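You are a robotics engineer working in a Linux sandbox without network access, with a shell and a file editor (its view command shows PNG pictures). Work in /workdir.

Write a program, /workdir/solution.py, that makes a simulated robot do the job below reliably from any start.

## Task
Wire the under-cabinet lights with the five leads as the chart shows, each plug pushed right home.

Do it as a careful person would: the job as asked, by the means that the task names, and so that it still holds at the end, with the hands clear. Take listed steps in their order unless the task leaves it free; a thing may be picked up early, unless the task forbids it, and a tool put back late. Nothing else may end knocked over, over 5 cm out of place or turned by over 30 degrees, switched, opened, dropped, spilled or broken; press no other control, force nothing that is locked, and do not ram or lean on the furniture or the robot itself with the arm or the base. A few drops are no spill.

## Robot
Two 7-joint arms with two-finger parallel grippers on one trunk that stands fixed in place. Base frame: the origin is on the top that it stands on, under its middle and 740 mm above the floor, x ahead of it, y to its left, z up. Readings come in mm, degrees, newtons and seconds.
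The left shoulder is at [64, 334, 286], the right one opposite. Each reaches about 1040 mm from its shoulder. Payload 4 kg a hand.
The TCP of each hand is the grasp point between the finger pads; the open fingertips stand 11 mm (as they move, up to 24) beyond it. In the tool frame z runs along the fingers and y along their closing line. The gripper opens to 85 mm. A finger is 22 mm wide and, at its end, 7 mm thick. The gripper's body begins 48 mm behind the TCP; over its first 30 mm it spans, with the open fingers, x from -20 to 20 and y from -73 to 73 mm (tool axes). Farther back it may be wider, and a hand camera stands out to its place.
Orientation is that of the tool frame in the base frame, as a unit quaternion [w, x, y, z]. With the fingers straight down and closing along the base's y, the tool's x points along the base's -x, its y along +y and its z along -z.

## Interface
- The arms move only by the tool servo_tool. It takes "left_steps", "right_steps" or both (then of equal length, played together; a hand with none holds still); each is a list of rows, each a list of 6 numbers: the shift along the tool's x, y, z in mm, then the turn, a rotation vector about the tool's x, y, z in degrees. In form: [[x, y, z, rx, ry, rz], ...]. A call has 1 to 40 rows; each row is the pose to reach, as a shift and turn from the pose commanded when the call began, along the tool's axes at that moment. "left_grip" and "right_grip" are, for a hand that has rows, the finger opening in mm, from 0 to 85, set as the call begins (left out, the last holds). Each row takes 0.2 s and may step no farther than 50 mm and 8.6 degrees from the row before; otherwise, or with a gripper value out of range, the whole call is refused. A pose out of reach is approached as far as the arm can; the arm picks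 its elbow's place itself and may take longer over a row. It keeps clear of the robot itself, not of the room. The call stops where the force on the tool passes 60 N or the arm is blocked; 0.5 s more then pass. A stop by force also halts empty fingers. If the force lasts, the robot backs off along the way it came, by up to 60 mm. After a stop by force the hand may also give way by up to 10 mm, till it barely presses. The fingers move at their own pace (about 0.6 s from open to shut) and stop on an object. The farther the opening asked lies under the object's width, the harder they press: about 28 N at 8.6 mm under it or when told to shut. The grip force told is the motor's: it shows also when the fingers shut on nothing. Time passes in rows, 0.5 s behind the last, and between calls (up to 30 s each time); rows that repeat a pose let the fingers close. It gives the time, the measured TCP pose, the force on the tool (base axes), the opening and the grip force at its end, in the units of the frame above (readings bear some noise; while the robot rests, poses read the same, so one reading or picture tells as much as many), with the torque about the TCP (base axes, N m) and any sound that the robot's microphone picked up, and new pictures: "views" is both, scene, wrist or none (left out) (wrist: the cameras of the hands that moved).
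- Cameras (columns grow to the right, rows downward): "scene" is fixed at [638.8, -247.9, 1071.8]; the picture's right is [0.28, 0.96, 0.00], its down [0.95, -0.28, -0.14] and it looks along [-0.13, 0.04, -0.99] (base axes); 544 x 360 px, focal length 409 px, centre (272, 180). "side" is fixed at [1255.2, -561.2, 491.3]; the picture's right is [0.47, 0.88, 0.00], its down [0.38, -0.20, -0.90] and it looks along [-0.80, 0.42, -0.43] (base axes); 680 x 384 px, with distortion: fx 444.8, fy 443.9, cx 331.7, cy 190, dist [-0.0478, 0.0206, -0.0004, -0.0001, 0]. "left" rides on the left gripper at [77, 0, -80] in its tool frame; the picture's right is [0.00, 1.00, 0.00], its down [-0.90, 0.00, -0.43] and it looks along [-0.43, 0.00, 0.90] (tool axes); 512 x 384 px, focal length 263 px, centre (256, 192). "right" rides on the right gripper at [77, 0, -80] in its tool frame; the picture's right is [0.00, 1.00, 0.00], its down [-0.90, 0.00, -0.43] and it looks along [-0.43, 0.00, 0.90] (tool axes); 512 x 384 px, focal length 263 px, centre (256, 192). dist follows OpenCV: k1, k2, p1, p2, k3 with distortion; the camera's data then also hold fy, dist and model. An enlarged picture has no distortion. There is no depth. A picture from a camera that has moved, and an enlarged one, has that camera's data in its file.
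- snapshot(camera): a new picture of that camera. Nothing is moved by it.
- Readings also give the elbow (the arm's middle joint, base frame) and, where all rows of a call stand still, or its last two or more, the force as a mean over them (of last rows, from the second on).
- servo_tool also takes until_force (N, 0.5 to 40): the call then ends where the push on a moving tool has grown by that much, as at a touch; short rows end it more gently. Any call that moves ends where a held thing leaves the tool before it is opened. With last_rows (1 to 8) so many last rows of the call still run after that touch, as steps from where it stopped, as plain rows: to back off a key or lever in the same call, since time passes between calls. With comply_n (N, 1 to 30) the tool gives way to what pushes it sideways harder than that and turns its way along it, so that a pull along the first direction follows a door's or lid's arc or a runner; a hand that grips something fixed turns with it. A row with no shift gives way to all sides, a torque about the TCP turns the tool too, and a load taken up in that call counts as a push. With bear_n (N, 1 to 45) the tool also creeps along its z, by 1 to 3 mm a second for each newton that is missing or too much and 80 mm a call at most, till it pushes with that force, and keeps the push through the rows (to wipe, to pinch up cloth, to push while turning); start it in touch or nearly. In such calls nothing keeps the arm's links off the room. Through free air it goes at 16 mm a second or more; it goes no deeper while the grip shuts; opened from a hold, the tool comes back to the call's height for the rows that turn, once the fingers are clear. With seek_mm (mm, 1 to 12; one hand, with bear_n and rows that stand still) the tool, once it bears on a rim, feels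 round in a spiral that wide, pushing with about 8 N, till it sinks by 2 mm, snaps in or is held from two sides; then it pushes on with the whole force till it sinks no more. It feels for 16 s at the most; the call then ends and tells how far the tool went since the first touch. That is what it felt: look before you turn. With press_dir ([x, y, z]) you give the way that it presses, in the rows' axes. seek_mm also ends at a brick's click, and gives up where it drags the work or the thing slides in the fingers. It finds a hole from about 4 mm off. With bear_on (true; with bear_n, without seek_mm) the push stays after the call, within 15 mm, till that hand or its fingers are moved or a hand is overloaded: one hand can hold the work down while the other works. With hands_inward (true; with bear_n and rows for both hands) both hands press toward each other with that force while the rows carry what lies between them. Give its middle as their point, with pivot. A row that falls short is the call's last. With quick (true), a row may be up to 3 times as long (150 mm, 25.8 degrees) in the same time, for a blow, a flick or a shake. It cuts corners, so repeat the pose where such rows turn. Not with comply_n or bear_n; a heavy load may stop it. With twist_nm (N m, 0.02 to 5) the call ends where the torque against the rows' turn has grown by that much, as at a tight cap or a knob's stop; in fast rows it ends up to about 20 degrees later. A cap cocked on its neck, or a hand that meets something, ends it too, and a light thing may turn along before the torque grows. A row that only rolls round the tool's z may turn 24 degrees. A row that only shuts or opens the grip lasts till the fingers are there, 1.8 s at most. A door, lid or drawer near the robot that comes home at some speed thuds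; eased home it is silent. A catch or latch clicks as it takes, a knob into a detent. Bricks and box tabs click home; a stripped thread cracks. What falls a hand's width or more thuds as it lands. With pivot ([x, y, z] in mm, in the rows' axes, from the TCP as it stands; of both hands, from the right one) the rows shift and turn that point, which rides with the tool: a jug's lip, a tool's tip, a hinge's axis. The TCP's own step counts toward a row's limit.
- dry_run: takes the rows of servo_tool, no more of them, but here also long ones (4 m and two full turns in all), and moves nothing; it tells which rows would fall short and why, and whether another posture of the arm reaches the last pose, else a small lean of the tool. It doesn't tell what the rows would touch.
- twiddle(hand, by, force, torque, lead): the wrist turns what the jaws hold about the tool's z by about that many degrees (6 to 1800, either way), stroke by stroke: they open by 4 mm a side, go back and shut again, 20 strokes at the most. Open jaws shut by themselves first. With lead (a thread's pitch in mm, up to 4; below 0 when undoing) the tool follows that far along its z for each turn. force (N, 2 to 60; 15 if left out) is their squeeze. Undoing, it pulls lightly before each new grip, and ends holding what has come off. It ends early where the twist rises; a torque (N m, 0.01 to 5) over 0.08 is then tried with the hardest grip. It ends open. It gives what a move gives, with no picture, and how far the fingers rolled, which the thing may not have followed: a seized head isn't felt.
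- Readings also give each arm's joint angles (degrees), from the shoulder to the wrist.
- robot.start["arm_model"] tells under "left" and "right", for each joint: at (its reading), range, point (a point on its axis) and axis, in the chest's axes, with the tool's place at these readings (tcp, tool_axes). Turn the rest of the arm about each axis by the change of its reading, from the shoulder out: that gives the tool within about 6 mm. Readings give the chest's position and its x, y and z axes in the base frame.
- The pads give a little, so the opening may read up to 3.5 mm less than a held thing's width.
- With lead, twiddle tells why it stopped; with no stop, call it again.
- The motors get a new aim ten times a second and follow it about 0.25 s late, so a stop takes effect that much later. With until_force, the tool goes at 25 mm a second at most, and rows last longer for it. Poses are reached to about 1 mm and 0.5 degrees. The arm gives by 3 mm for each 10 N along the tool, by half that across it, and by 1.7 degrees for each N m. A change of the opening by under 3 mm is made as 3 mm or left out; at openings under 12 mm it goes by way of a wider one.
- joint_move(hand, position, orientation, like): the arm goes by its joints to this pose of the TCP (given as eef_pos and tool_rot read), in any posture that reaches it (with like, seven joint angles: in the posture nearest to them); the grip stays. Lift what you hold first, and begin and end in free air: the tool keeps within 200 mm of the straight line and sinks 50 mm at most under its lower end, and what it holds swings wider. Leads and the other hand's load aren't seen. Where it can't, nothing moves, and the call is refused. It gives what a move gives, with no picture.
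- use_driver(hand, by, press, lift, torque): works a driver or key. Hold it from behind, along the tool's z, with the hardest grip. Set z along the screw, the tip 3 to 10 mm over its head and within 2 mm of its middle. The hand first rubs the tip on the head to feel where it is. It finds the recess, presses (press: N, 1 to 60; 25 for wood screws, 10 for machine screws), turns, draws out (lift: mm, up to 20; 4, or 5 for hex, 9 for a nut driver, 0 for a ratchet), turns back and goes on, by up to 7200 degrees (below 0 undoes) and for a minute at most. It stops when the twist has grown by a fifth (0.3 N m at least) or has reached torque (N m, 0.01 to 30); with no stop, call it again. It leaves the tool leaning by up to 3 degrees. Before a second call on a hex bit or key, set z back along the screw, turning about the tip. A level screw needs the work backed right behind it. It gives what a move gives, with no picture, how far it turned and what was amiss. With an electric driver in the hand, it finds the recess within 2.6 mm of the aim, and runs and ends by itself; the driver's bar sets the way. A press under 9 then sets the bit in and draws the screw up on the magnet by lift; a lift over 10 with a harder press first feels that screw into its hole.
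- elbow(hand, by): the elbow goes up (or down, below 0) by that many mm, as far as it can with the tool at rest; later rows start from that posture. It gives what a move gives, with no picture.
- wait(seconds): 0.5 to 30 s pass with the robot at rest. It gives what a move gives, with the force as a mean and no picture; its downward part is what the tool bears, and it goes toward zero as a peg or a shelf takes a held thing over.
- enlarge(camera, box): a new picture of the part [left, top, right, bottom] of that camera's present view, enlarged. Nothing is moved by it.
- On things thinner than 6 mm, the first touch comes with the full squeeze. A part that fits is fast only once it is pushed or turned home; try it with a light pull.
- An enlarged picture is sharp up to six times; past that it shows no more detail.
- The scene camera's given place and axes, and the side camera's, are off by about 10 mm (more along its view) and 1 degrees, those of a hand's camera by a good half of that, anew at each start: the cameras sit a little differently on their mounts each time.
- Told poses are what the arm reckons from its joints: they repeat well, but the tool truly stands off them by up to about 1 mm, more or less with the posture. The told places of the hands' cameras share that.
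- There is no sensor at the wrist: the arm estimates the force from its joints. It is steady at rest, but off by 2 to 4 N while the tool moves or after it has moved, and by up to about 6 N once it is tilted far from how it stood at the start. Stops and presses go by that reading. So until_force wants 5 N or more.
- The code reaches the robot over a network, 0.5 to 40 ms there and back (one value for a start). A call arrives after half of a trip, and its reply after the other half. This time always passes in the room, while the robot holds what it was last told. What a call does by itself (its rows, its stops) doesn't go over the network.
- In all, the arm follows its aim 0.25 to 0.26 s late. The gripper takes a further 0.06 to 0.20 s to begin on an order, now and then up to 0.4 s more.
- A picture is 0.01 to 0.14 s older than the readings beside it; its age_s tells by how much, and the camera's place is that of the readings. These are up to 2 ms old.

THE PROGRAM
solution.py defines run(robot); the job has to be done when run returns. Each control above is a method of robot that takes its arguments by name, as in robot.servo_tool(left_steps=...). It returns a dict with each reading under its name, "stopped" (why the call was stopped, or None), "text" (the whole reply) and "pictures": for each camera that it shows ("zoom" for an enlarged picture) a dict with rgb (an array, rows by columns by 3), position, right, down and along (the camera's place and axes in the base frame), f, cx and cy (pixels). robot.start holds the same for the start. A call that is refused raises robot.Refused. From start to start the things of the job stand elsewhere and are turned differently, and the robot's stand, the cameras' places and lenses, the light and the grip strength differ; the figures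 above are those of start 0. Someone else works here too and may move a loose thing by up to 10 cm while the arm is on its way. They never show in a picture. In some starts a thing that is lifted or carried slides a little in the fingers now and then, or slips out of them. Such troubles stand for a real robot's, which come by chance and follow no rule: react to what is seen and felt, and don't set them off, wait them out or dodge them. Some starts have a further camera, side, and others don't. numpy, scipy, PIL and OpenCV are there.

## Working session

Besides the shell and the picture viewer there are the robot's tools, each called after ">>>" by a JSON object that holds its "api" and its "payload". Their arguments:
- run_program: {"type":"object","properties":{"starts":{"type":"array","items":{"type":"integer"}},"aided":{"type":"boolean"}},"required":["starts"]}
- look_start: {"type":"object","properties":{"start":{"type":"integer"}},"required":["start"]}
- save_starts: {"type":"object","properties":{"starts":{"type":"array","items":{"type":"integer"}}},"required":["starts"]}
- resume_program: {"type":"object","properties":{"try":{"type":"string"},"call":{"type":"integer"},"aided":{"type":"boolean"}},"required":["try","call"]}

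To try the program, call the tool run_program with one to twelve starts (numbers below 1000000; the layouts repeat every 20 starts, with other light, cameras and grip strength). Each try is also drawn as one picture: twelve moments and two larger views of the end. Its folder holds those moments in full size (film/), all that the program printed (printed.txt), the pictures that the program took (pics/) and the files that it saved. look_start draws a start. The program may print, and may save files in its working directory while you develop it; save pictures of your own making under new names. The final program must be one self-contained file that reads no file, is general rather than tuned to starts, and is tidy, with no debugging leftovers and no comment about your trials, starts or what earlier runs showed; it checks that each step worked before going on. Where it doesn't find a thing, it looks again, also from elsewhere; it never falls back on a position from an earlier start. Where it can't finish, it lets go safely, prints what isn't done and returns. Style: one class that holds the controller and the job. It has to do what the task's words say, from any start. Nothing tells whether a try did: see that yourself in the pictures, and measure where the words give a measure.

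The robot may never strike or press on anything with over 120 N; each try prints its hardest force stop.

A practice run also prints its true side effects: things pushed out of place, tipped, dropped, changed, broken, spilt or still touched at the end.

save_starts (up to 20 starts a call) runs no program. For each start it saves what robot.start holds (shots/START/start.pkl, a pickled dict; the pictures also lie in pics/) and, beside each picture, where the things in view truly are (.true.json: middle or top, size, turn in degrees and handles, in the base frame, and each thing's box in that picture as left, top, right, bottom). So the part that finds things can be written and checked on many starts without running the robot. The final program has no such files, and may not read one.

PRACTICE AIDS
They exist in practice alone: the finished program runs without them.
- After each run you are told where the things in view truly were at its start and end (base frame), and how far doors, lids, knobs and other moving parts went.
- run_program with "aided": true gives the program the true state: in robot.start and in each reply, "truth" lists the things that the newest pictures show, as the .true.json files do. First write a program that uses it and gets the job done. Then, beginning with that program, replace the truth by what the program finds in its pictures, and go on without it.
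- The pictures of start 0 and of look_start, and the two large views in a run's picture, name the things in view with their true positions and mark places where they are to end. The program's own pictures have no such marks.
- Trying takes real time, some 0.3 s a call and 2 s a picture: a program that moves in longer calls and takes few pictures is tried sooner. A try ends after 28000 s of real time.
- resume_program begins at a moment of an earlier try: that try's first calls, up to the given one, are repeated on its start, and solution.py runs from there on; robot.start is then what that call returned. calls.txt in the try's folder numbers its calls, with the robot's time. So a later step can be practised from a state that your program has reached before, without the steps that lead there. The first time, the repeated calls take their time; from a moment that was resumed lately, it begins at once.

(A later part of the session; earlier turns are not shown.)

>>> {"api": "run_program", "payload": {"starts": [4,6,7,9]}}

```text
start 4: the program ran to its end; ended at 51 s after 32 calls; force stops 0; side effects: none; picture: runs/007_start4/film.png
truly, at the start (base frame, mm): red lead middle [252.0, -264.0, 3.0]; red plug middle [237.0, -174.0, 7.0], turned -8.0 degrees; red plug middle [289.0, -180.0, 7.0], turned -8.0 degrees; black lead middle [363.0, -243.0, 3.0]; black plug middle [366.0, -151.0, 7.0], turned -19.0 degrees; black plug middle [416.0, -168.0, 7.0], turned -19.0 degrees; white lead middle [540.0, -277.0, 4.0]; white plug middle [452.0, -227.0, 7.0], turned 37.0 degrees; white plug middle [512.0, -166.0, 7.0], turned 23.0 degrees; white lead middle [564.0, -250.0, 3.0]; white plug middle [598.0, -152.0, 7.0], turned -35.0 degrees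; white plug middle [642.0, -181.0, 7.0], turned -31.0 degrees; white lead middle [810.0, -259.0, 3.0]; white plug middle [793.0, -157.0, 7.0], turned -6.0 degrees; white plug middle [845.0, -162.0, 7.0], turned -6.0 degrees
truly, at the end (base frame, mm): red lead middle [252.0, -264.0, 3.0]; red plug middle [237.0, -174.0, 7.0], turned -8.0 degrees; red plug middle [289.0, -180.0, 7.0], turned -8.0 degrees; black lead middle [363.0, -243.0, 3.0]; black plug middle [366.0, -151.0, 7.0], turned -19.0 degrees; black plug middle [416.0, -168.0, 7.0], turned -19.0 degrees; white lead middle [540.0, -277.0, 4.0]; white plug middle [452.0, -227.0, 7.0], turned 37.0 degrees; white plug middle [512.0, -166.0, 7.0], turned 23.0 degrees; white lead middle [564.0, -250.0, 3.0]; white plug middle [598.0, -152.0, 7.0], turned -35.0 degrees; white plug middle [642.0, -181.0, 7.0], turned -31.0 degrees; white lead middle [810.0, -259.0, 3.0]; white plug middle [793.0, -157.0, 7.0], turned -6.0 degrees; white plug middle [845.0, -162.0, 7.0], turned -6.0 degrees; wiring chart middle [426.0, 310.0, 133.0], turned 6.0 degrees
[ 303.83124656 -109.85685842    0.        ] -0.5
left 1 [3, 4, 5, 6, 7] err 0.00 [-0.6   2.25 -1.69 -0.14 -0.18 -0.18] [ 307.  -112.5    0. ] 0.34 [58.3, 70.8, 19.7, 27.2, 7.5, 96.2, 36.3]
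left 2 [4, 5, 6, 7, 8, 9] err 0.02 [ 7.15  5.08 -1.9   0.39 -0.38 -0.15] [ 299.7 -111.7    0. ] 0.17 [50.6, 65.3, 13.6, 30.0, 10.1, 82.4, 69.6]
left 3 [1, 2, 3, 4, 5] err 0.05 [ 7.25  5.91 -1.81  0.71 -0.85  0.15] [ 300.7 -109.2    0. ] -0.4 [53.9, 65.7, 12.3, 29.3, -5.4, 104.9, 14.4]
left 4 [0, 1, 2, 3, 4] err 0.07 [ 7.58  6.34 -1.89  0.73 -0.54 -0.06] [ 299.5 -110.2    0. ] -0.1 [72.2, 67.4, 14.3, 39.4, 10.2, 104.3, 39.2]
left 5 [0, 1, 2, 3, 4] err 0.10 [ 7.44  6.38 -1.8   0.76 -0.56 -0.05] [ 299.7 -110.3    0. ] -0.09 [59.8, 67.2, 13.7, 35.7, -3.4, 105.4, 18.4]
right 1 [3, 4, 5, 6, 7] err 0.00 [ 0.   -1.91  0.89  0.13 -0.12 -0.24] [ 303.5 -110.8    0. ] -0.43 [14.2, 43.0, 20.0, 97.4, -62.0, 62.2, -48.0]
right 2 [6, 7, 8, 9] err 0.01 [ 0.   -1.86  0.95  0.14  0.2  -0.42] [ 302.8 -112.4    0. ] -0.03 [10.4, 63.1, 23.5, 47.8, -56.4, 79.7, -74.0]
right 3 [4, 5, 6, 7, 8, 9] err 0.02 [ 3.02 -2.08  2.5  -0.28  0.17 -0.42] [ 299.9 -110.3    0. ] -0.06 [31.7, 43.1, 36.6, 84.7, -52.8, 57.1, -94.3]
right 4 [0, 1, 2, 3, 4, 5] err 0.06 [ 2.24 -2.41  2.87 -0.48  0.36 -0.35] [ 300.2 -110.2    0. ] 0.0 [27.7, 34.8, 24.0, 99.5, -40.2, 64.5, -45.4]
right 5 [0, 1, 2, 3, 4] err 0.08 [ 2.26 -2.82  2.77 -0.59  0.31 -0.35] [ 300.4 -110.1    0. ] -0.03 [20.3, 25.6, 19.5, 138.9, -83.5, 44.0, -29.2]
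[[ 0.9  1.   1.   0.6  0.6  0.6  0.5  0.3  0.4  0.4]
 [ 0.5  0.4  0.3  0.1  0.3  0.3  0.4  0.8  0.7  0.8]
 [-0.1  0.1  0.1  0.2  0.   0.1  0.  -0.3 -0.1 -0.1]]
[(4, 8), (5, 9), (6, 7)]
[ 247.38972422 -291.49915796  497.0302511 ] [18.0, 27.3, 36.8, 52.9, -18.5, 104.2, -78.9] 50.6

start 6: the program ran to its end; ended at 55 s after 33 calls; force stops 0; side effects: none; picture: runs/007_start6/film.png
truly, at the start (base frame, mm): red lead middle [745.0, -302.0, 3.0]; red plug middle [680.0, -366.0, 7.0], turned 118.0 degrees; red plug middle [656.0, -320.0, 7.0], turned 118.0 degrees; black lead middle [655.0, -184.0, 3.0]; black plug middle [598.0, -256.0, 7.0], turned 125.0 degrees; black plug middle [568.0, -213.0, 7.0], turned 125.0 degrees; white lead middle [524.0, -38.0, 3.0]; white plug middle [472.0, -129.0, 7.0], turned 136.0 degrees; white plug middle [435.0, -92.0, 7.0], turned 136.0 degrees; white lead middle [427.0, 63.0, 3.0]; white plug middle [361.0, -17.0, 7.0], turned 125.0 degrees; white plug middle [331.0, 26.0, 7.0], turned 125.0 degrees; white lead middle [269.0, 179.0, 3.0]; white plug middle [245.0, 78.0, 7.0], turned 152.0 degrees; white plug middle [199.0, 102.0, 7.0], turned 152.0 degrees; wiring chart middle [233.0, -572.0, 133.0], turned 140.0 degrees
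truly, at the end (base frame, mm): red lead middle [745.0, -302.0, 3.0]; red plug middle [680.0, -366.0, 7.0], turned 118.0 degrees; red plug middle [656.0, -320.0, 7.0], turned 118.0 degrees; black lead middle [655.0, -184.0, 3.0]; black plug middle [598.0, -256.0, 7.0], turned 125.0 degrees; black plug middle [568.0, -213.0, 7.0], turned 125.0 degrees; white lead middle [524.0, -38.0, 3.0]; white plug middle [472.0, -129.0, 7.0], turned 136.0 degrees; white plug middle [435.0, -92.0, 7.0], turned 136.0 degrees; white lead middle [427.0, 63.0, 3.0]; white plug middle [361.0, -17.0, 7.0], turned 125.0 degrees; white plug middle [331.0, 26.0, 7.0], turned 125.0 degrees; white lead middle [269.0, 179.0, 3.0]; white plug middle [245.0, 78.0, 7.0], turned 152.0 degrees; white plug middle [199.0, 102.0, 7.0], turned 152.0 degrees; wiring chart middle [233.0, -572.0, 133.0], turned 140.0 degrees
[ 572.36911072 -338.43395912    0.        ] 135.5
right 1 [2, 3, 4, 5, 6] err 0.00 [-0.    3.16 -1.3  -0.2  -0.02 -0.05] [ 574.2 -345.4    0. ] 135.57 [15.5, 55.9, -34.9, 76.7, 27.1, 95.2, -9.6]
right 2 [6, 7, 8, 9] err 0.03 [ 0.    0.21 -8.66  0.1  -0.49  0.38] [ 577.1 -340.8    0. ] 134.88 [29.2, 52.4, -39.5, 84.2, 19.3, 86.8, -27.0]
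right 3 [4, 5, 6, 7, 8, 9] err 0.06 [ 2.96  2.28 -3.53 -0.33 -0.77  0.43] [ 573.5 -347.6    0. ] 134.76 [10.7, 40.3, -37.3, 93.1, 13.4, 73.7, -34.4]
right 4 [0, 1, 2, 3, 4, 5] err 0.12 [ 1.98  1.71 -2.9  -0.55 -0.59  0.42] [ 573.2 -347.     0. ] 134.85 [1.9, 44.8, -41.6, 90.2, 41.3, 80.9, 16.5]
right 5 [0, 1, 2, 3, 4] err 0.10 [ 2.41  2.42 -2.85 -0.42 -0.65  0.34] [ 573.3 -347.3    0. ] 134.86 [2.3, 64.5, -27.1, 51.2, 31.3, 106.8, 8.1]
left 1 [2, 3, 4, 5, 6, 7] err 0.00 [-0.01  1.96 -0.91 -0.13  0.04  0.08] [ 571.3 -342.2    0. ] 134.86 [43.8, 54.1, 15.1, 70.6, -51.5, 74.7, -55.8]
left 2 [6, 7, 8, 9] err 0.03 [-0.    2.1  -0.63 -0.11  0.17  0.05] [ 571.8 -342.4    0. ] 134.96 [45.9, 34.8, 15.9, 110.8, -51.9, 58.2, -39.6]
left 3 [4, 5, 6, 7, 8, 9] err 0.04 [3.22 3.77 1.44 0.16 0.14 0.08] [ 572.2 -346.4    0. ] 134.87 [54.1, 43.6, 17.0, 77.3, -30.8, 75.8, -45.5]
left 4 [0, 1, 2, 3, 4, 5] err 0.04 [3.02 3.45 1.23 0.06 0.14 0.09] [ 572.3 -346.1    0. ] 134.9 [55.5, 54.2, 26.7, 59.9, -48.3, 66.8, -94.4]
left 5 [0, 1, 2, 3, 4] err 0.04 [2.93 3.28 1.22 0.02 0.16 0.1 ] [ 572.3 -346.1    0. ] 134.9 [48.2, 66.7, 21.0, 39.2, -51.9, 73.6, -90.9]
[[-1.  -1.  -1.3 -1.3 -1.  -1.2 -1.  -1.  -1.  -1. ]
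 [ 1.3  1.3  1.2  1.3  1.2  0.9  1.2  1.   0.9  0.8]
 [-0.1 -0.  -0.3 -0.2  0.1 -0.3  0.1  0.1  0.1  0.1]]
[(4, 8), (5, 9), (6, 7)]
[ 282.5217287  -285.81892422  500.12410448] [44.1, 38.0, 32.7, 33.7, -24.3, 108.4, -71.3] 55.2

start 7: the program ran to its end; ended at 47 s after 32 calls; force stops 0; side effects: none; picture: runs/007_start7/film.png
truly, at the start (base frame, mm): red lead middle [662.0, 348.0, 3.0]; red plug middle [718.0, 277.0, 7.0], turned -158.0 degrees; red plug middle [670.0, 257.0, 7.0], turned -158.0 degrees; black lead middle [514.0, 266.0, 3.0]; black plug middle [578.0, 200.0, 7.0], turned -153.0 degrees; black plug middle [531.0, 176.0, 7.0], turned -153.0 degrees; white lead middle [374.0, 260.0, 3.0]; white plug middle [449.0, 189.0, 7.0], turned -148.0 degrees; white plug middle [405.0, 161.0, 7.0], turned -148.0 degrees; white lead middle [250.0, 299.0, 5.0]; white plug middle [305.0, 209.0, 7.0], turned -161.0 degrees; white plug middle [262.0, 199.0, 7.0], turned -158.0 degrees; white lead middle [227.0, 294.0, 4.0]; white plug middle [198.0, 194.0, 7.0], turned 148.0 degrees; white plug middle [153.0, 222.0, 7.0], turned 152.0 degrees; wiring chart middle [598.0, -283.0, 133.0], turned 179.0 degrees
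truly, at the end (base frame, mm): red lead middle [662.0, 348.0, 3.0]; red plug middle [718.0, 277.0, 7.0], turned -158.0 degrees; red plug middle [670.0, 257.0, 7.0], turned -158.0 degrees; black lead middle [514.0, 266.0, 3.0]; black plug middle [578.0, 200.0, 7.0], turned -153.0 degrees; black plug middle [531.0, 176.0, 7.0], turned -153.0 degrees; white lead middle [374.0, 260.0, 3.0]; white plug middle [449.0, 189.0, 7.0], turned -148.0 degrees; white plug middle [405.0, 161.0, 7.0], turned -148.0 degrees; white lead middle [250.0, 299.0, 5.0]; white plug middle [305.0, 209.0, 7.0], turned -161.0 degrees; white plug middle [262.0, 199.0, 7.0], turned -158.0 degrees; white lead middle [227.0, 294.0, 4.0]; white plug middle [198.0, 194.0, 7.0], turned 148.0 degrees; white plug middle [153.0, 222.0, 7.0], turned 152.0 degrees
[700.81258886 113.13286081   0.        ] 180.5
right 1 [2, 3, 4, 5, 6, 7] err 0.01 [ 0.08  0.67 -0.42 -0.05 -0.02 -0.03] [701.  112.6   0. ] 179.98 [63.4, 70.7, 17.1, 28.4, 6.5, 105.5, 35.1]
right 2 [6, 7, 8, 9] err 0.01 [-1.28  0.96 -0.16 -0.1  -0.03 -0.  ] [699.6 111.9   0. ] 179.92 [76.1, 61.6, 14.3, 49.2, 0.8, 101.4, 24.4]
right 3 [4, 5, 6, 7, 8, 9] err 0.01 [-0.41  0.92  1.38 -0.47 -0.01 -0.03] [700.5 109.9   0. ] 179.92 [62.3, 58.7, 16.0, 44.6, -9.7, 99.9, 10.9]
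right 4 [0, 1, 2, 3, 4, 5] err 0.03 [-0.59  0.72  1.25 -0.51 -0.01 -0.04] [700.4 110.1   0. ] 179.93 [55.2, 68.8, 13.5, 23.9, 9.7, 96.9, 69.1]
right 5 [0, 1, 2, 3] err 0.06 [-0.5   1.06  1.35 -0.41  0.01 -0.07] [700.5 110.3   0. ] 179.98 [55.2, 69.6, 17.4, 30.7, 12.2, 86.5, 58.0]
left 1 [2, 3, 4, 5, 6, 7] err 0.00 [ 0.   -1.23  0.59  0.09  0.05  0.1 ] [702.1 111.8   0. ] 180.09 [-2.8, 34.8, -6.5, 116.3, -56.0, 42.9, -45.5]
left 2 [6, 7, 8, 9] err 0.01 [-0.33 -1.33  0.06  0.15 -0.1   0.19] [701.5 111.6   0. ] 179.91 [8.8, 20.0, -7.6, 138.1, -56.4, 31.7, -56.1]
left 3 [4, 5, 6, 7, 8, 9] err 0.02 [-1.23 -1.06  1.27 -0.   -0.1   0.23] [700.7 109.9   0. ] 179.87 [13.8, 24.0, -2.3, 114.5, -27.1, 50.1, -58.7]
left 4 [0, 1, 2, 3, 4, 5] err 0.04 [-1.95 -1.78  1.34 -0.25 -0.01  0.24] [700.1 110.3   0. ] 179.93 [19.3, 31.0, 9.6, 104.7, -41.7, 36.2, -97.4]
left 5 [0, 1, 2, 3, 4] err 0.07 [-1.54 -1.09  1.39 -0.1  -0.03  0.15] [700.4 110.4   0. ] 179.98 [0.2, 56.8, -3.0, 63.7, -37.1, 71.5, -64.1]
[[-0.2 -0.2 -0.2 -0.  -0.1 -0.1 -0.1 -0.   0.   0. ]
 [ 0.1 -0.   0.1 -0.1 -0.   0.   0.2 -0.   0.  -0. ]
 [-0.1 -0.1  0.1 -0.1 -0.1  0.1  0.2  0.1  0.1  0.1]]
[(4, 8), (5, 9), (6, 7)]
[ 252.72566493 -291.08601673  498.46717548] [8.6, 10.4, 11.6, 74.1, -4.1, 95.9, -87.7] 46.9

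start 9: the program ran to its end; ended at 48 s after 32 calls; force stops 0; side effects: none; picture: runs/007_start9/film.png
truly, at the start (base frame, mm): red lead middle [197.0, -273.0, 3.0]; red plug middle [199.0, -181.0, 7.0], turned -18.0 degrees; red plug middle [249.0, -197.0, 7.0], turned -18.0 degrees; black lead middle [374.0, -288.0, 3.0]; black plug middle [323.0, -212.0, 7.0], turned 17.0 degrees; black plug middle [372.0, -196.0, 7.0], turned 17.0 degrees; white lead middle [521.0, -299.0, 3.0]; white plug middle [495.0, -198.0, 7.0], turned 0.0 degrees; white plug middle [547.0, -199.0, 7.0], turned 0.0 degrees; white lead middle [695.0, -260.0, 3.0]; white plug middle [663.0, -161.0, 7.0], turned 3.0 degrees; white plug middle [715.0, -158.0, 7.0], turned 3.0 degrees; white lead middle [794.0, -285.0, 3.0]; white plug middle [759.0, -186.0, 7.0], turned 5.0 degrees; white plug middle [811.0, -182.0, 7.0], turned 5.0 degrees; wiring chart middle [525.0, 311.0, 133.0], turned -3.0 degrees
truly, at the end (base frame, mm): red lead middle [197.0, -273.0, 3.0]; red plug middle [199.0, -181.0, 7.0], turned -18.0 degrees; red plug middle [249.0, -197.0, 7.0], turned -18.0 degrees; black lead middle [374.0, -288.0, 3.0]; black plug middle [323.0, -212.0, 7.0], turned 17.0 degrees; black plug middle [372.0, -196.0, 7.0], turned 17.0 degrees; white lead middle [521.0, -299.0, 3.0]; white plug middle [495.0, -198.0, 7.0], turned 0.0 degrees; white plug middle [547.0, -199.0, 7.0], turned 0.0 degrees; white lead middle [695.0, -260.0, 3.0]; white plug middle [663.0, -161.0, 7.0], turned 3.0 degrees; white plug middle [715.0, -158.0, 7.0], turned 3.0 degrees; white lead middle [794.0, -285.0, 3.0]; white plug middle [759.0, -186.0, 7.0], turned 5.0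 degrees; white plug middle [811.0, -182.0, 7.0], turned 5.0 degrees; wiring chart middle [525.0, 311.0, 133.0], turned -3.0 degrees
[ 250.18741114 -110.13286081    0.        ] 0.5
left 1 [3, 4, 5, 6, 7] err 0.00 [-0.01  0.06 -0.04 -0.   -0.05 -0.07] [ 252.6 -113.     0. ] -0.49 [57.4, 71.4, 5.5, 25.4, 17.6, 103.7, 33.0]
left 2 [4, 5, 6, 7, 8, 9] err 0.02 [ 1.66  2.24  2.89 -0.11  0.08 -0.11] [ 250.5 -109.8    0. ] -0.34 [50.6, 64.1, 0.2, 32.0, 21.3, 87.1, 65.0]
left 3 [0, 1, 2, 3, 4, 5] err 0.02 [ 1.69  2.08  2.93 -0.23  0.33 -0.26] [ 249.9 -110.9    0. ] -0.04 [54.4, 65.1, 0.6, 32.3, 3.1, 106.4, 8.6]
left 4 [0, 1, 2, 3, 4] err 0.04 [ 1.74  2.18  2.88 -0.26  0.28 -0.25] [ 249.9 -110.5    0. ] -0.09 [72.0, 64.2, -0.4, 46.3, 19.0, 103.0, 28.5]
left 5 [0, 1, 2, 3, 4] err 0.06 [ 1.8   2.32  3.05 -0.2   0.21 -0.26] [ 250.1 -110.4    0. ] -0.12 [59.7, 64.4, 0.3, 42.7, 5.2, 103.3, 10.5]
right 1 [4, 5, 6] err 0.00 [ 0.01  5.02 -1.69 -0.27  0.04  0.09] [ 244.8 -104.9    0. ] 0.73 [23.4, 41.3, 32.7, 107.7, -69.4, 66.3, -38.9]
right 2 [6, 7, 8, 9] err 0.01 [-0.03  4.92 -2.5  -0.22  0.04  0.63] [ 244.4 -102.     0. ] -0.06 [19.2, 56.9, 33.6, 66.7, -64.4, 77.6, -63.3]
right 3 [4, 5, 6, 7, 8, 9] err 0.01 [-4.81  2.13 -9.25  0.06 -0.    0.47] [ 249.5 -111.     0. ] 0.16 [43.0, 40.3, 47.9, 97.2, -60.6, 56.8, -86.8]
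right 4 [0, 1, 2, 3, 4, 5, 6] err 0.03 [-4.    2.64 -9.51  0.27 -0.16  0.4 ] [ 249.1 -110.9    0. ] 0.11 [38.5, 31.9, 36.1, 109.3, -45.6, 64.1, -39.0]
right 5 [0, 1, 2, 3, 4] err 0.06 [-4.36  1.96 -9.69  0.1  -0.19  0.49] [ 249.5 -110.6    0. ] 0.01 [44.0, 23.8, 39.0, 138.2, -72.0, 46.4, -49.3]
[[-0.6 -0.7 -0.7 -0.7 -0.8 -0.8 -0.6 -0.6 -0.6 -0.4]
 [-0.1  0.   0.1  0.2  0.2  0.3  0.6  0.7  0.9  1. ]
 [ 0.1  0.2  0.2  0.1  0.  -0.2 -0.3 -0.   0.   0.1]]
[(4, 8), (5, 9), (6, 7)]
[ 254.05964126 -293.57775175  508.77611605] [32.9, 22.5, 56.1, 65.2, -21.1, 102.0, -73.3] 48.4
```

```bash
cd /workdir; for R in $(ls -d runs/* | tail -4); do echo $R; cat $R/printed.txt; done
```

```text
runs/007_start4
[ 303.83124656 -109.85685842    0.        ] -0.5
left 1 [3, 4, 5, 6, 7] err 0.00 [-0.6   2.25 -1.69 -0.14 -0.18 -0.18] [ 307.  -112.5    0. ] 0.34 [58.3, 70.8, 19.7, 27.2, 7.5, 96.2, 36.3]
left 2 [4, 5, 6, 7, 8, 9] err 0.02 [ 7.15  5.08 -1.9   0.39 -0.38 -0.15] [ 299.7 -111.7    0. ] 0.17 [50.6, 65.3, 13.6, 30.0, 10.1, 82.4, 69.6]
left 3 [1, 2, 3, 4, 5] err 0.05 [ 7.25  5.91 -1.81  0.71 -0.85  0.15] [ 300.7 -109.2    0. ] -0.4 [53.9, 65.7, 12.3, 29.3, -5.4, 104.9, 14.4]
left 4 [0, 1, 2, 3, 4] err 0.07 [ 7.58  6.34 -1.89  0.73 -0.54 -0.06] [ 299.5 -110.2    0. ] -0.1 [72.2, 67.4, 14.3, 39.4, 10.2, 104.3, 39.2]
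left 5 [0, 1, 2, 3, 4] err 0.10 [ 7.44  6.38 -1.8   0.76 -0.56 -0.05] [ 299.7 -110.3    0. ] -0.09 [59.8, 67.2, 13.7, 35.7, -3.4, 105.4, 18.4]
right 1 [3, 4, 5, 6, 7] err 0.00 [ 0.   -1.91  0.89  0.13 -0.12 -0.24] [ 303.5 -110.8    0. ] -0.43 [14.2, 43.0, 20.0, 97.4, -62.0, 62.2, -48.0]
right 2 [6, 7, 8, 9] err 0.01 [ 0.   -1.86  0.95  0.14  0.2  -0.42] [ 302.8 -112.4    0. ] -0.03 [10.4, 63.1, 23.5, 47.8, -56.4, 79.7, -74.0]
right 3 [4, 5, 6, 7, 8, 9] err 0.02 [ 3.02 -2.08  2.5  -0.28  0.17 -0.42] [ 299.9 -110.3    0. ] -0.06 [31.7, 43.1, 36.6, 84.7, -52.8, 57.1, -94.3]
right 4 [0, 1, 2, 3, 4, 5] err 0.06 [ 2.24 -2.41  2.87 -0.48  0.36 -0.35] [ 300.2 -110.2    0. ] 0.0 [27.7, 34.8, 24.0, 99.5, -40.2, 64.5, -45.4]
right 5 [0, 1, 2, 3, 4] err 0.08 [ 2.26 -2.82  2.77 -0.59  0.31 -0.35] [ 300.4 -110.1    0. ] -0.03 [20.3, 25.6, 19.5, 138.9, -83.5, 44.0, -29.2]
[[ 0.9  1.   1.   0.6  0.6  0.6  0.5  0.3  0.4  0.4]
 [ 0.5  0.4  0.3  0.1  0.3  0.3  0.4  0.8  0.7  0.8]
 [-0.1  0.1  0.1  0.2  0.   0.1  0.  -0.3 -0.1 -0.1]]
[(4, 8), (5, 9), (6, 7)]
[ 247.38972422 -291.49915796  497.0302511 ] [18.0, 27.3, 36.8, 52.9, -18.5, 104.2, -78.9] 50.6
runs/007_start6
[ 572.36911072 -338.43395912    0.        ] 135.5
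right 1 [2, 3, 4, 5, 6] err 0.00 [-0.    3.16 -1.3  -0.2  -0.02 -0.05] [ 574.2 -345.4    0. ] 135.57 [15.5, 55.9, -34.9, 76.7, 27.1, 95.2, -9.6]
right 2 [6, 7, 8, 9] err 0.03 [ 0.    0.21 -8.66  0.1  -0.49  0.38] [ 577.1 -340.8    0. ] 134.88 [29.2, 52.4, -39.5, 84.2, 19.3, 86.8, -27.0]
right 3 [4, 5, 6, 7, 8, 9] err 0.06 [ 2.96  2.28 -3.53 -0.33 -0.77  0.43] [ 573.5 -347.6    0. ] 134.76 [10.7, 40.3, -37.3, 93.1, 13.4, 73.7, -34.4]
right 4 [0, 1, 2, 3, 4, 5] err 0.12 [ 1.98  1.71 -2.9  -0.55 -0.59  0.42] [ 573.2 -347.     0. ] 134.85 [1.9, 44.8, -41.6, 90.2, 41.3, 80.9, 16.5]
right 5 [0, 1, 2, 3, 4] err 0.10 [ 2.41  2.42 -2.85 -0.42 -0.65  0.34] [ 573.3 -347.3    0. ] 134.86 [2.3, 64.5, -27.1, 51.2, 31.3, 106.8, 8.1]
left 1 [2, 3, 4, 5, 6, 7] err 0.00 [-0.01  1.96 -0.91 -0.13  0.04  0.08] [ 571.3 -342.2    0. ] 134.86 [43.8, 54.1, 15.1, 70.6, -51.5, 74.7, -55.8]
left 2 [6, 7, 8, 9] err 0.03 [-0.    2.1  -0.63 -0.11  0.17  0.05] [ 571.8 -342.4    0. ] 134.96 [45.9, 34.8, 15.9, 110.8, -51.9, 58.2, -39.6]
left 3 [4, 5, 6, 7, 8, 9] err 0.04 [3.22 3.77 1.44 0.16 0.14 0.08] [ 572.2 -346.4    0. ] 134.87 [54.1, 43.6, 17.0, 77.3, -30.8, 75.8, -45.5]
left 4 [0, 1, 2, 3, 4, 5] err 0.04 [3.02 3.45 1.23 0.06 0.14 0.09] [ 572.3 -346.1    0. ] 134.9 [55.5, 54.2, 26.7, 59.9, -48.3, 66.8, -94.4]
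left 5 [0, 1, 2, 3, 4] err 0.04 [2.93 3.28 1.22 0.02 0.16 0.1 ] [ 572.3 -346.1    0. ] 134.9 [48.2, 66.7, 21.0, 39.2, -51.9, 73.6, -90.9]
[[-1.  -1.  -1.3 -1.3 -1.  -1.2 -1.  -1.  -1.  -1. ]
 [ 1.3  1.3  1.2  1.3  1.2  0.9  1.2  1.   0.9  0.8]
 [-0.1 -0.  -0.3 -0.2  0.1 -0.3  0.1  0.1  0.1  0.1]]
[(4, 8), (5, 9), (6, 7)]
[ 282.5217287  -285.81892422  500.12410448] [44.1, 38.0, 32.7, 33.7, -24.3, 108.4, -71.3] 55.2
runs/007_start7
[700.81258886 113.13286081   0.        ] 180.5
right 1 [2, 3, 4, 5, 6, 7] err 0.01 [ 0.08  0.67 -0.42 -0.05 -0.02 -0.03] [701.  112.6   0. ] 179.98 [63.4, 70.7, 17.1, 28.4, 6.5, 105.5, 35.1]
right 2 [6, 7, 8, 9] err 0.01 [-1.28  0.96 -0.16 -0.1  -0.03 -0.  ] [699.6 111.9   0. ] 179.92 [76.1, 61.6, 14.3, 49.2, 0.8, 101.4, 24.4]
right 3 [4, 5, 6, 7, 8, 9] err 0.01 [-0.41  0.92  1.38 -0.47 -0.01 -0.03] [700.5 109.9   0. ] 179.92 [62.3, 58.7, 16.0, 44.6, -9.7, 99.9, 10.9]
right 4 [0, 1, 2, 3, 4, 5] err 0.03 [-0.59  0.72  1.25 -0.51 -0.01 -0.04] [700.4 110.1   0. ] 179.93 [55.2, 68.8, 13.5, 23.9, 9.7, 96.9, 69.1]
right 5 [0, 1, 2, 3] err 0.06 [-0.5   1.06  1.35 -0.41  0.01 -0.07] [700.5 110.3   0. ] 179.98 [55.2, 69.6, 17.4, 30.7, 12.2, 86.5, 58.0]
left 1 [2, 3, 4, 5, 6, 7] err 0.00 [ 0.   -1.23  0.59  0.09  0.05  0.1 ] [702.1 111.8   0. ] 180.09 [-2.8, 34.8, -6.5, 116.3, -56.0, 42.9, -45.5]
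left 2 [6, 7, 8, 9] err 0.01 [-0.33 -1.33  0.06  0.15 -0.1   0.19] [701.5 111.6   0. ] 179.91 [8.8, 20.0, -7.6, 138.1, -56.4, 31.7, -56.1]
left 3 [4, 5, 6, 7, 8, 9] err 0.02 [-1.23 -1.06  1.27 -0.   -0.1   0.23] [700.7 109.9   0. ] 179.87 [13.8, 24.0, -2.3, 114.5, -27.1, 50.1, -58.7]
left 4 [0, 1, 2, 3, 4, 5] err 0.04 [-1.95 -1.78  1.34 -0.25 -0.01  0.24] [700.1 110.3   0. ] 179.93 [19.3, 31.0, 9.6, 104.7, -41.7, 36.2, -97.4]
left 5 [0, 1, 2, 3, 4] err 0.07 [-1.54 -1.09  1.39 -0.1  -0.03  0.15] [700.4 110.4   0. ] 179.98 [0.2, 56.8, -3.0, 63.7, -37.1, 71.5, -64.1]
[[-0.2 -0.2 -0.2 -0.  -0.1 -0.1 -0.1 -0.   0.   0. ]
 [ 0.1 -0.   0.1 -0.1 -0.   0.   0.2 -0.   0.  -0. ]
 [-0.1 -0.1  0.1 -0.1 -0.1  0.1  0.2  0.1  0.1  0.1]]
[(4, 8), (5, 9), (6, 7)]
[ 252.72566493 -291.08601673  498.46717548] [8.6, 10.4, 11.6, 74.1, -4.1, 95.9, -87.7] 46.9
runs/007_start9
[ 250.18741114 -110.13286081    0.        ] 0.5
left 1 [3, 4, 5, 6, 7] err 0.00 [-0.01  0.06 -0.04 -0.   -0.05 -0.07] [ 252.6 -113.     0. ] -0.49 [57.4, 71.4, 5.5, 25.4, 17.6, 103.7, 33.0]
left 2 [4, 5, 6, 7, 8, 9] err 0.02 [ 1.66  2.24  2.89 -0.11  0.08 -0.11] [ 250.5 -109.8    0. ] -0.34 [50.6, 64.1, 0.2, 32.0, 21.3, 87.1, 65.0]
left 3 [0, 1, 2, 3, 4, 5] err 0.02 [ 1.69  2.08  2.93 -0.23  0.33 -0.26] [ 249.9 -110.9    0. ] -0.04 [54.4, 65.1, 0.6, 32.3, 3.1, 106.4, 8.6]
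left 4 [0, 1, 2, 3, 4] err 0.04 [ 1.74  2.18  2.88 -0.26  0.28 -0.25] [ 249.9 -110.5    0. ] -0.09 [72.0, 64.2, -0.4, 46.3, 19.0, 103.0, 28.5]
left 5 [0, 1, 2, 3, 4] err 0.06 [ 1.8   2.32  3.05 -0.2   0.21 -0.26] [ 250.1 -110.4    0. ] -0.12 [59.7, 64.4, 0.3, 42.7, 5.2, 103.3, 10.5]
right 1 [4, 5, 6] err 0.00 [ 0.01  5.02 -1.69 -0.27  0.04  0.09] [ 244.8 -104.9    0. ] 0.73 [23.4, 41.3, 32.7, 107.7, -69.4, 66.3, -38.9]
right 2 [6, 7, 8, 9] err 0.01 [-0.03  4.92 -2.5  -0.22  0.04  0.63] [ 244.4 -102.     0. ] -0.06 [19.2, 56.9, 33.6, 66.7, -64.4, 77.6, -63.3]
right 3 [4, 5, 6, 7, 8, 9] err 0.01 [-4.81  2.13 -9.25  0.06 -0.    0.47] [ 249.5 -111.     0. ] 0.16 [43.0, 40.3, 47.9, 97.2, -60.6, 56.8, -86.8]
right 4 [0, 1, 2, 3, 4, 5, 6] err 0.03 [-4.    2.64 -9.51  0.27 -0.16  0.4 ] [ 249.1 -110.9    0. ] 0.11 [38.5, 31.9, 36.1, 109.3, -45.6, 64.1, -39.0]
right 5 [0, 1, 2, 3, 4] err 0.06 [-4.36  1.96 -9.69  0.1  -0.19  0.49] [ 249.5 -110.6    0. ] 0.01 [44.0, 23.8, 39.0, 138.2, -72.0, 46.4, -49.3]
[[-0.6 -0.7 -0.7 -0.7 -0.8 -0.8 -0.6 -0.6 -0.6 -0.4]
 [-0.1  0.   0.1  0.2  0.2  0.3  0.6  0.7  0.9  1. ]
 [ 0.1  0.2  0.2  0.1  0.  -0.2 -0.3 -0.   0.   0.1]]
[(4, 8), (5, 9), (6, 7)]
[ 254.05964126 -293.57775175  508.77611605] [32.9, 22.5, 56.1, 65.2, -21.1, 102.0, -73.3] 48.4
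```

```bash
cd /workdir; ls; wc -l src/*.py dev/*; cat src/00_head.py src/10_geom.py src/20_arm.py
```

```text
dev
pics
runs
shots
solution.py
src
start0
v
   60 src/00_head.py
   40 src/10_geom.py
  168 src/20_arm.py
   82 src/30_cam.py
  202 src/40_board.py
   20 src/50_survey.py
   36 dev/ba0.py
    2 dev/ba0_1.pkl
    1 dev/ba0_10000.0.pkl
   34 dev/base.py
    3 dev/build.sh
   22 dev/rect0.py
   12 dev/rect1.py
    9 dev/rect2.py
   12 dev/sheet.py
  572 dev/sol.py
   14 dev/t_board.py
   17 dev/x_cal.py
 1306 total
"""Wire the under-cabinet lights with the five leads, as the chart shows.

The board is found in the pictures, and each hand camera is calibrated on its sockets. Then,
plug by plug: survey the leads from above, follow their cords, look closely at the plug, grip
it, carry it to its socket, push it home and check its seat.

Lengths are in mm, angles in degrees, forces in N. The board frame has its origin on the bench
under the driver's socket, u along the row of sockets, v into the sockets and z up. A plug's
frame has its origin in the middle of its body and x along its pin.
"""
import itertools
from types import SimpleNamespace

import cv2
import numpy as np
from scipy.optimize import least_squares
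from scipy.spatial.transform import Rotation

HANDS = ("left", "right")
UP = np.array([0.0, 0.0, 1.0])

# The board: outline and box tops as (u0, u1, v0, v1), and the sockets' places along its front.
BOARD = (-67.0, 557.0, 0.0, 270.0)
BOARD_TOP, BOX_TOP, SOCKET_Z, LABEL_Z = 20.0, 58.0, 33.0, 50.5
SENSOR_BOX = (45.0, 129.0, 0.0, 60.0)
OTHER_BOXES = ((-29, 29, 0, 150), (144, 319, 0, 74), (340, 390, 0, 35), (400, 450, 0, 35),
               (460, 510, 0, 35))
SOCKET_U = np.array([0.0, 65.0, 109.0, 166.0, 206.0, 251.0, 296.0, 365.0, 425.0, 485.0])
DRIVER_OUT, SENSOR_IN, SENSOR_OUT, CONTROLLER_IN = range(4)
ZONE_SOCKETS, LIGHT_SOCKETS = (4, 5, 6), (7, 8, 9)

# A plug along its own x, and the cord between the two plugs of a lead.
PIN_TIP, BODY_END, TAIL = 22.0, 12.0, -22.0
HALF_WIDTH, CORD_RADIUS = 6.5, 2.0
CORD_LENGTH = {"red": 265.0, "black": 265.0, "white": 320.0}

# The gripper.
FINGER_REACH, OPEN = 24.3, 26.0
FINGER_HALF_WIDTH, FINGER_THICKNESS = 11.0, 7.0


class Setback(Exception):
    """A step did not work; the job goes on from a fresh look."""


class Electrician:
    """Controller of both arms, and the wiring job."""

    def __init__(self, robot):
        self.robot = robot
        self.state = robot.start
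        self.sounds = []
        self.command = {hand: self.measured(hand) for hand in HANDS}
        self.arm = {hand: self.arm_geometry(hand) for hand in HANDS}
        self.mount = {hand: np.zeros(6) for hand in HANDS}
        self.sockets = {}
        self.origin, self.board_yaw = None, None
        self.pairs = []
        self.seated = {}

    # ------------------------------------------------------------------ geometry

    @staticmethod
    def turn(axis, degrees):
        """Rotation matrix about a unit axis."""
        return Rotation.from_rotvec(np.radians(degrees) * np.asarray(axis, float)).as_matrix()

    @staticmethod
    def wrap(degrees):
        return (degrees + 180.0) % 360.0 - 180.0

    @staticmethod
    def bearing(vector):
        return float(np.degrees(np.arctan2(vector[1], vector[0])))

    @staticmethod
    def level(degrees):
        """Level unit vector with this bearing."""
        return np.array([np.cos(np.radians(degrees)), np.sin(np.radians(degrees)), 0.0])

    @staticmethod
    def frame(yaw, pitch=0.0, roll=0.0):
        """Axes whose x has this bearing and rises by pitch, rolled about that x."""
        return Rotation.from_euler("ZYX", [yaw, -pitch, roll], degrees=True).as_matrix()

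    def tool_axes(self, heading, pitch=0.0):
        """Fingers down, camera looking toward the heading, fingers swung forward by pitch."""
        return self.frame(heading, pitch) @ np.diag([-1.0, 1.0, -1.0])

    def from_board(self, points):
        return self.origin + np.asarray(points, float) @ self.frame(self.board_yaw).T

    def to_board(self, points):
        return (np.asarray(points, float) - self.origin) @ self.frame(self.board_yaw)

    @property
    def inward(self):
        """Bearing along which a plug goes into its socket."""
        return self.board_yaw + 90.0

    # ------------------------------------------------------------------ arms

    def arm_geometry(self, hand):
        model = self.robot.start["arm_model"][hand]
        points = np.array(model["point"])
        chest = np.array(self.robot.start["chest position"])
        shoulder, elbow, wrist = points[1], points[3], points[5]
        return SimpleNamespace(
            shoulder=chest + np.array([points[0][0], points[0][1], shoulder[2]]),
            upper=np.linalg.norm(elbow - shoulder), fore=np.linalg.norm(wrist - elbow),
            tool=np.linalg.norm(np.array(model["tcp"]) - wrist),
            roll_sign=np.sign(np.dot(model["axis"][6], -np.array(model["tool_axes"])[2])))

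    def measured(self, hand):
        w, x, y, z = self.state[hand + "_tool_rot"]
        return (np.array(self.state[hand + "_eef_pos"], float),
                Rotation.from_quat([x, y, z, w]).as_matrix())

    def opening(self, hand):
        return self.state[hand + "_gripper_width"]

    def force(self, hand):
        return np.array(self.state[hand + "_wrist_force"], float)

    def arm_coordinates(self, hand, pose):
        """Wrist radius, bearing and height, the tool's twist, and its lean in the arm's plane.

        The twist is the camera's heading from the arm's plane. The last joint's stop lies
        about where it is 0 or 360, so no turn passes there.
        """
        position, axes = pose
        arm = self.arm[hand]
        wrist = position - arm.tool * axes[:, 2] - arm.shoulder
        azimuth = self.bearing(wrist)
        swing = np.cross(-UP, axes[:, 2])
        size = np.linalg.norm(swing)
        lean = swing / max(size, 1e-9) * np.arctan2(size, -axes[2, 2])
        upright = Rotation.from_rotvec(-lean).as_matrix() @ axes
        twist = (self.bearing(-upright[:, 0]) - azimuth) % 360.0
        lean = np.degrees(self.frame(azimuth).T @ lean)
        return np.array([np.hypot(wrist[0], wrist[1]), azimuth, wrist[2], twist, *lean[:2]])

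    def reachable(self, hand, pose):
        """Whether the arm takes this pose with room to spare in elbow and wrist."""
        arm = self.arm[hand]
        radius, azimuth, height, twist, _, _ = self.arm_coordinates(hand, pose)
        span = np.hypot(radius, height)
        bend = (span ** 2 - arm.upper ** 2 - arm.fore ** 2) / (2 * arm.upper * arm.fore)
        if not np.cos(np.radians(139)) < bend < np.cos(np.radians(24)):
            return False
        dip = np.arccos((span ** 2 + arm.fore ** 2 - arm.upper ** 2) / (2 * span * arm.fore))
        slope = np.arctan2(height, radius) - dip
        forearm = self.level(azimuth) * np.cos(slope) + UP * np.sin(slope)
        wrist_bend = np.degrees(np.arccos(np.clip(forearm @ pose[1][:, 2], -1, 1)))
        return radius > 200 and abs(azimuth) < 110 and wrist_bend < 109 and 22 < twist < 338

    def within_reach(self, hand, pose, about, most=30):
        """The pose leaned about a point by the least angle that the arm needs, or None."""
        outward = self.bearing(about - self.arm[hand].shoulder)
        for angle in sorted(range(-most, most + 1, 2), key=abs):
            lean = self.turn(self.level(outward + 90), angle)
            leaned = (about + lean @ (pose[0] - about), lean @ pose[1])
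            if self.reachable(hand, leaned):
                return leaned
        return None

    def path(self, hand, start, goal, step):
        """Poses from start to goal that swing round the shoulder and keep off the wrist's stop."""
        a, b = self.arm_coordinates(hand, start), self.arm_coordinates(hand, goal)
        if start is self.command[hand]:
            joint = self.state[hand + "_joint angles"][6]
            by_joint = 180.0 + self.arm[hand].roll_sign * joint
            a[3] = by_joint + self.wrap(a[3] - by_joint)
        shoulder = self.arm[hand].shoulder
        ends = [p - shoulder for p in (start[0], goal[0])]
        radius = [np.hypot(p[0], p[1]) for p in ends]
        azimuth = [self.bearing(p) for p in ends]
        arc = np.radians(abs(azimuth[1] - azimuth[0])) * max(radius)
        length = np.linalg.norm([arc, radius[1] - radius[0], ends[1][2] - ends[0][2]])
        spin = (abs(b[1] + b[3] - a[1] - a[3]) + np.linalg.norm(b[4:] - a[4:])
                + 0.5 * abs(b[1] - a[1]) * (np.linalg.norm([a[4:], b[4:]]) > 2))
        count = int(max(1, np.ceil(length / step), np.ceil(spin / 7.5)))
        poses = []
        for t in np.arange(1, count) / count:
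            _, plane, _, twist, *lean = a + t * (b - a)
            lean = Rotation.from_rotvec(self.frame(plane) @ np.radians([*lean, 0.0]))
            position = (shoulder + UP * np.interp(t, (0, 1), (ends[0][2], ends[1][2]))
                        + np.interp(t, (0, 1), radius) * self.level(np.interp(t, (0, 1), azimuth)))
            poses.append((position, lean.as_matrix() @ self.tool_axes(plane + twist)))
        return poses + [goal]

    def rows(self, hand, poses):
        """Poses as rows of servo_tool."""
        position, axes = self.command[hand]
        return [np.r_[axes.T @ (p - position),
                      Rotation.from_matrix(axes.T @ r).as_rotvec(degrees=True)].tolist()
                for p, r in poses]

    def servo(self, hand, poses, grip=None, **options):
        """Play poses, in as many calls as they need; return why it stopped, or None."""
        while poses:
            rows = self.rows(hand, poses[:40])
            turns = [np.linalg.norm(row[3:]) < 170 for row in rows]
            rows = rows if all(turns) else rows[:turns.index(False)]
            arguments = {hand + "_steps": rows, **options}
            if grip is not None:
                arguments[hand + "_grip"] = float(grip)
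            self.state = self.robot.servo_tool(**arguments)
            self.sounds += [line for line in self.state["text"].splitlines()
                            if line.startswith("heard")]
            self.command[hand], poses = poses[len(rows) - 1], poses[len(rows):]
            if self.state["stopped"] or "bear_n" in options:
                self.command[hand] = self.measured(hand)
                return self.state["stopped"]
        return None

    def miss(self, hand, pose):
        """How far the tool is from a pose, in mm and in degrees."""
        position, axes = self.measured(hand)
        return (np.linalg.norm(position - pose[0]),
                np.degrees(Rotation.from_matrix(axes.T @ pose[1]).magnitude()))

    def move(self, hand, *goals, step=40.0, grip=None, within=4.0, **options):
        """Go through free air by way of these poses, and end within so many mm of the last."""
        for _ in range(4):
            poses, start = [], self.command[hand]
            for goal in goals:
                poses += self.path(hand, start, goal, step)
                start = goal
            stopped = self.servo(hand, poses + [goals[-1]], grip, **options)
            if stopped:
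                raise Setback(f"the {hand} arm {stopped}")
            off, angle = self.miss(hand, goals[-1])
            if off <= within and angle <= max(0.8, within / 2):
                return
            self.command[hand], goals = self.measured(hand), goals[-1:]
        if off > within + 2 or angle > 3:
            raise Setback(f"the {hand} arm fell {off:.0f} mm and {angle:.0f} degrees short")

    def travel(self, hand, goal, grip=None, clearance=120.0):
        """Take an empty hand to a pose, staying above the board on the way."""
        goals = [(position + UP * (clearance - position[2]), axes)
                 for position, axes in (self.command[hand], goal) if position[2] < clearance]
        self.move(hand, *goals, goal, grip=grip)

    def grip(self, hand, width):
        self.servo(hand, [self.command[hand]] * 4, width)

    def park(self, hand):
        """Draw a hand in, high up, away from the leads but not toward the wall."""
        shoulder = self.arm[hand].shoulder
        work = self.from_board([(u, v, 0) for u in range(-100, 601, 100) for v in (0, -200)])

        def merit(azimuth):
            spot = shoulder + 330 * self.level(azimuth)
            room = np.linalg.norm((work - spot)[:, :2], axis=1).min()
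            return min(room, 330) - 3 * max(0, self.to_board(spot)[1] - 260) - 0.3 * abs(azimuth)

        azimuth = max(range(-60, 61, 5), key=merit)
        spot = shoulder + 330 * self.level(azimuth) + UP * (430 - shoulder[2])
        if np.linalg.norm(self.measured(hand)[0] - spot) > 20:
            heading = azimuth + np.clip((self.inward - azimuth) % 360, 60, 300)
            self.travel(hand, (spot, self.tool_axes(heading)), clearance=200)

    def take_turn(self, hand):
        """Leave the bench to this hand."""
        self.park(HANDS[1 - HANDS.index(hand)])
```

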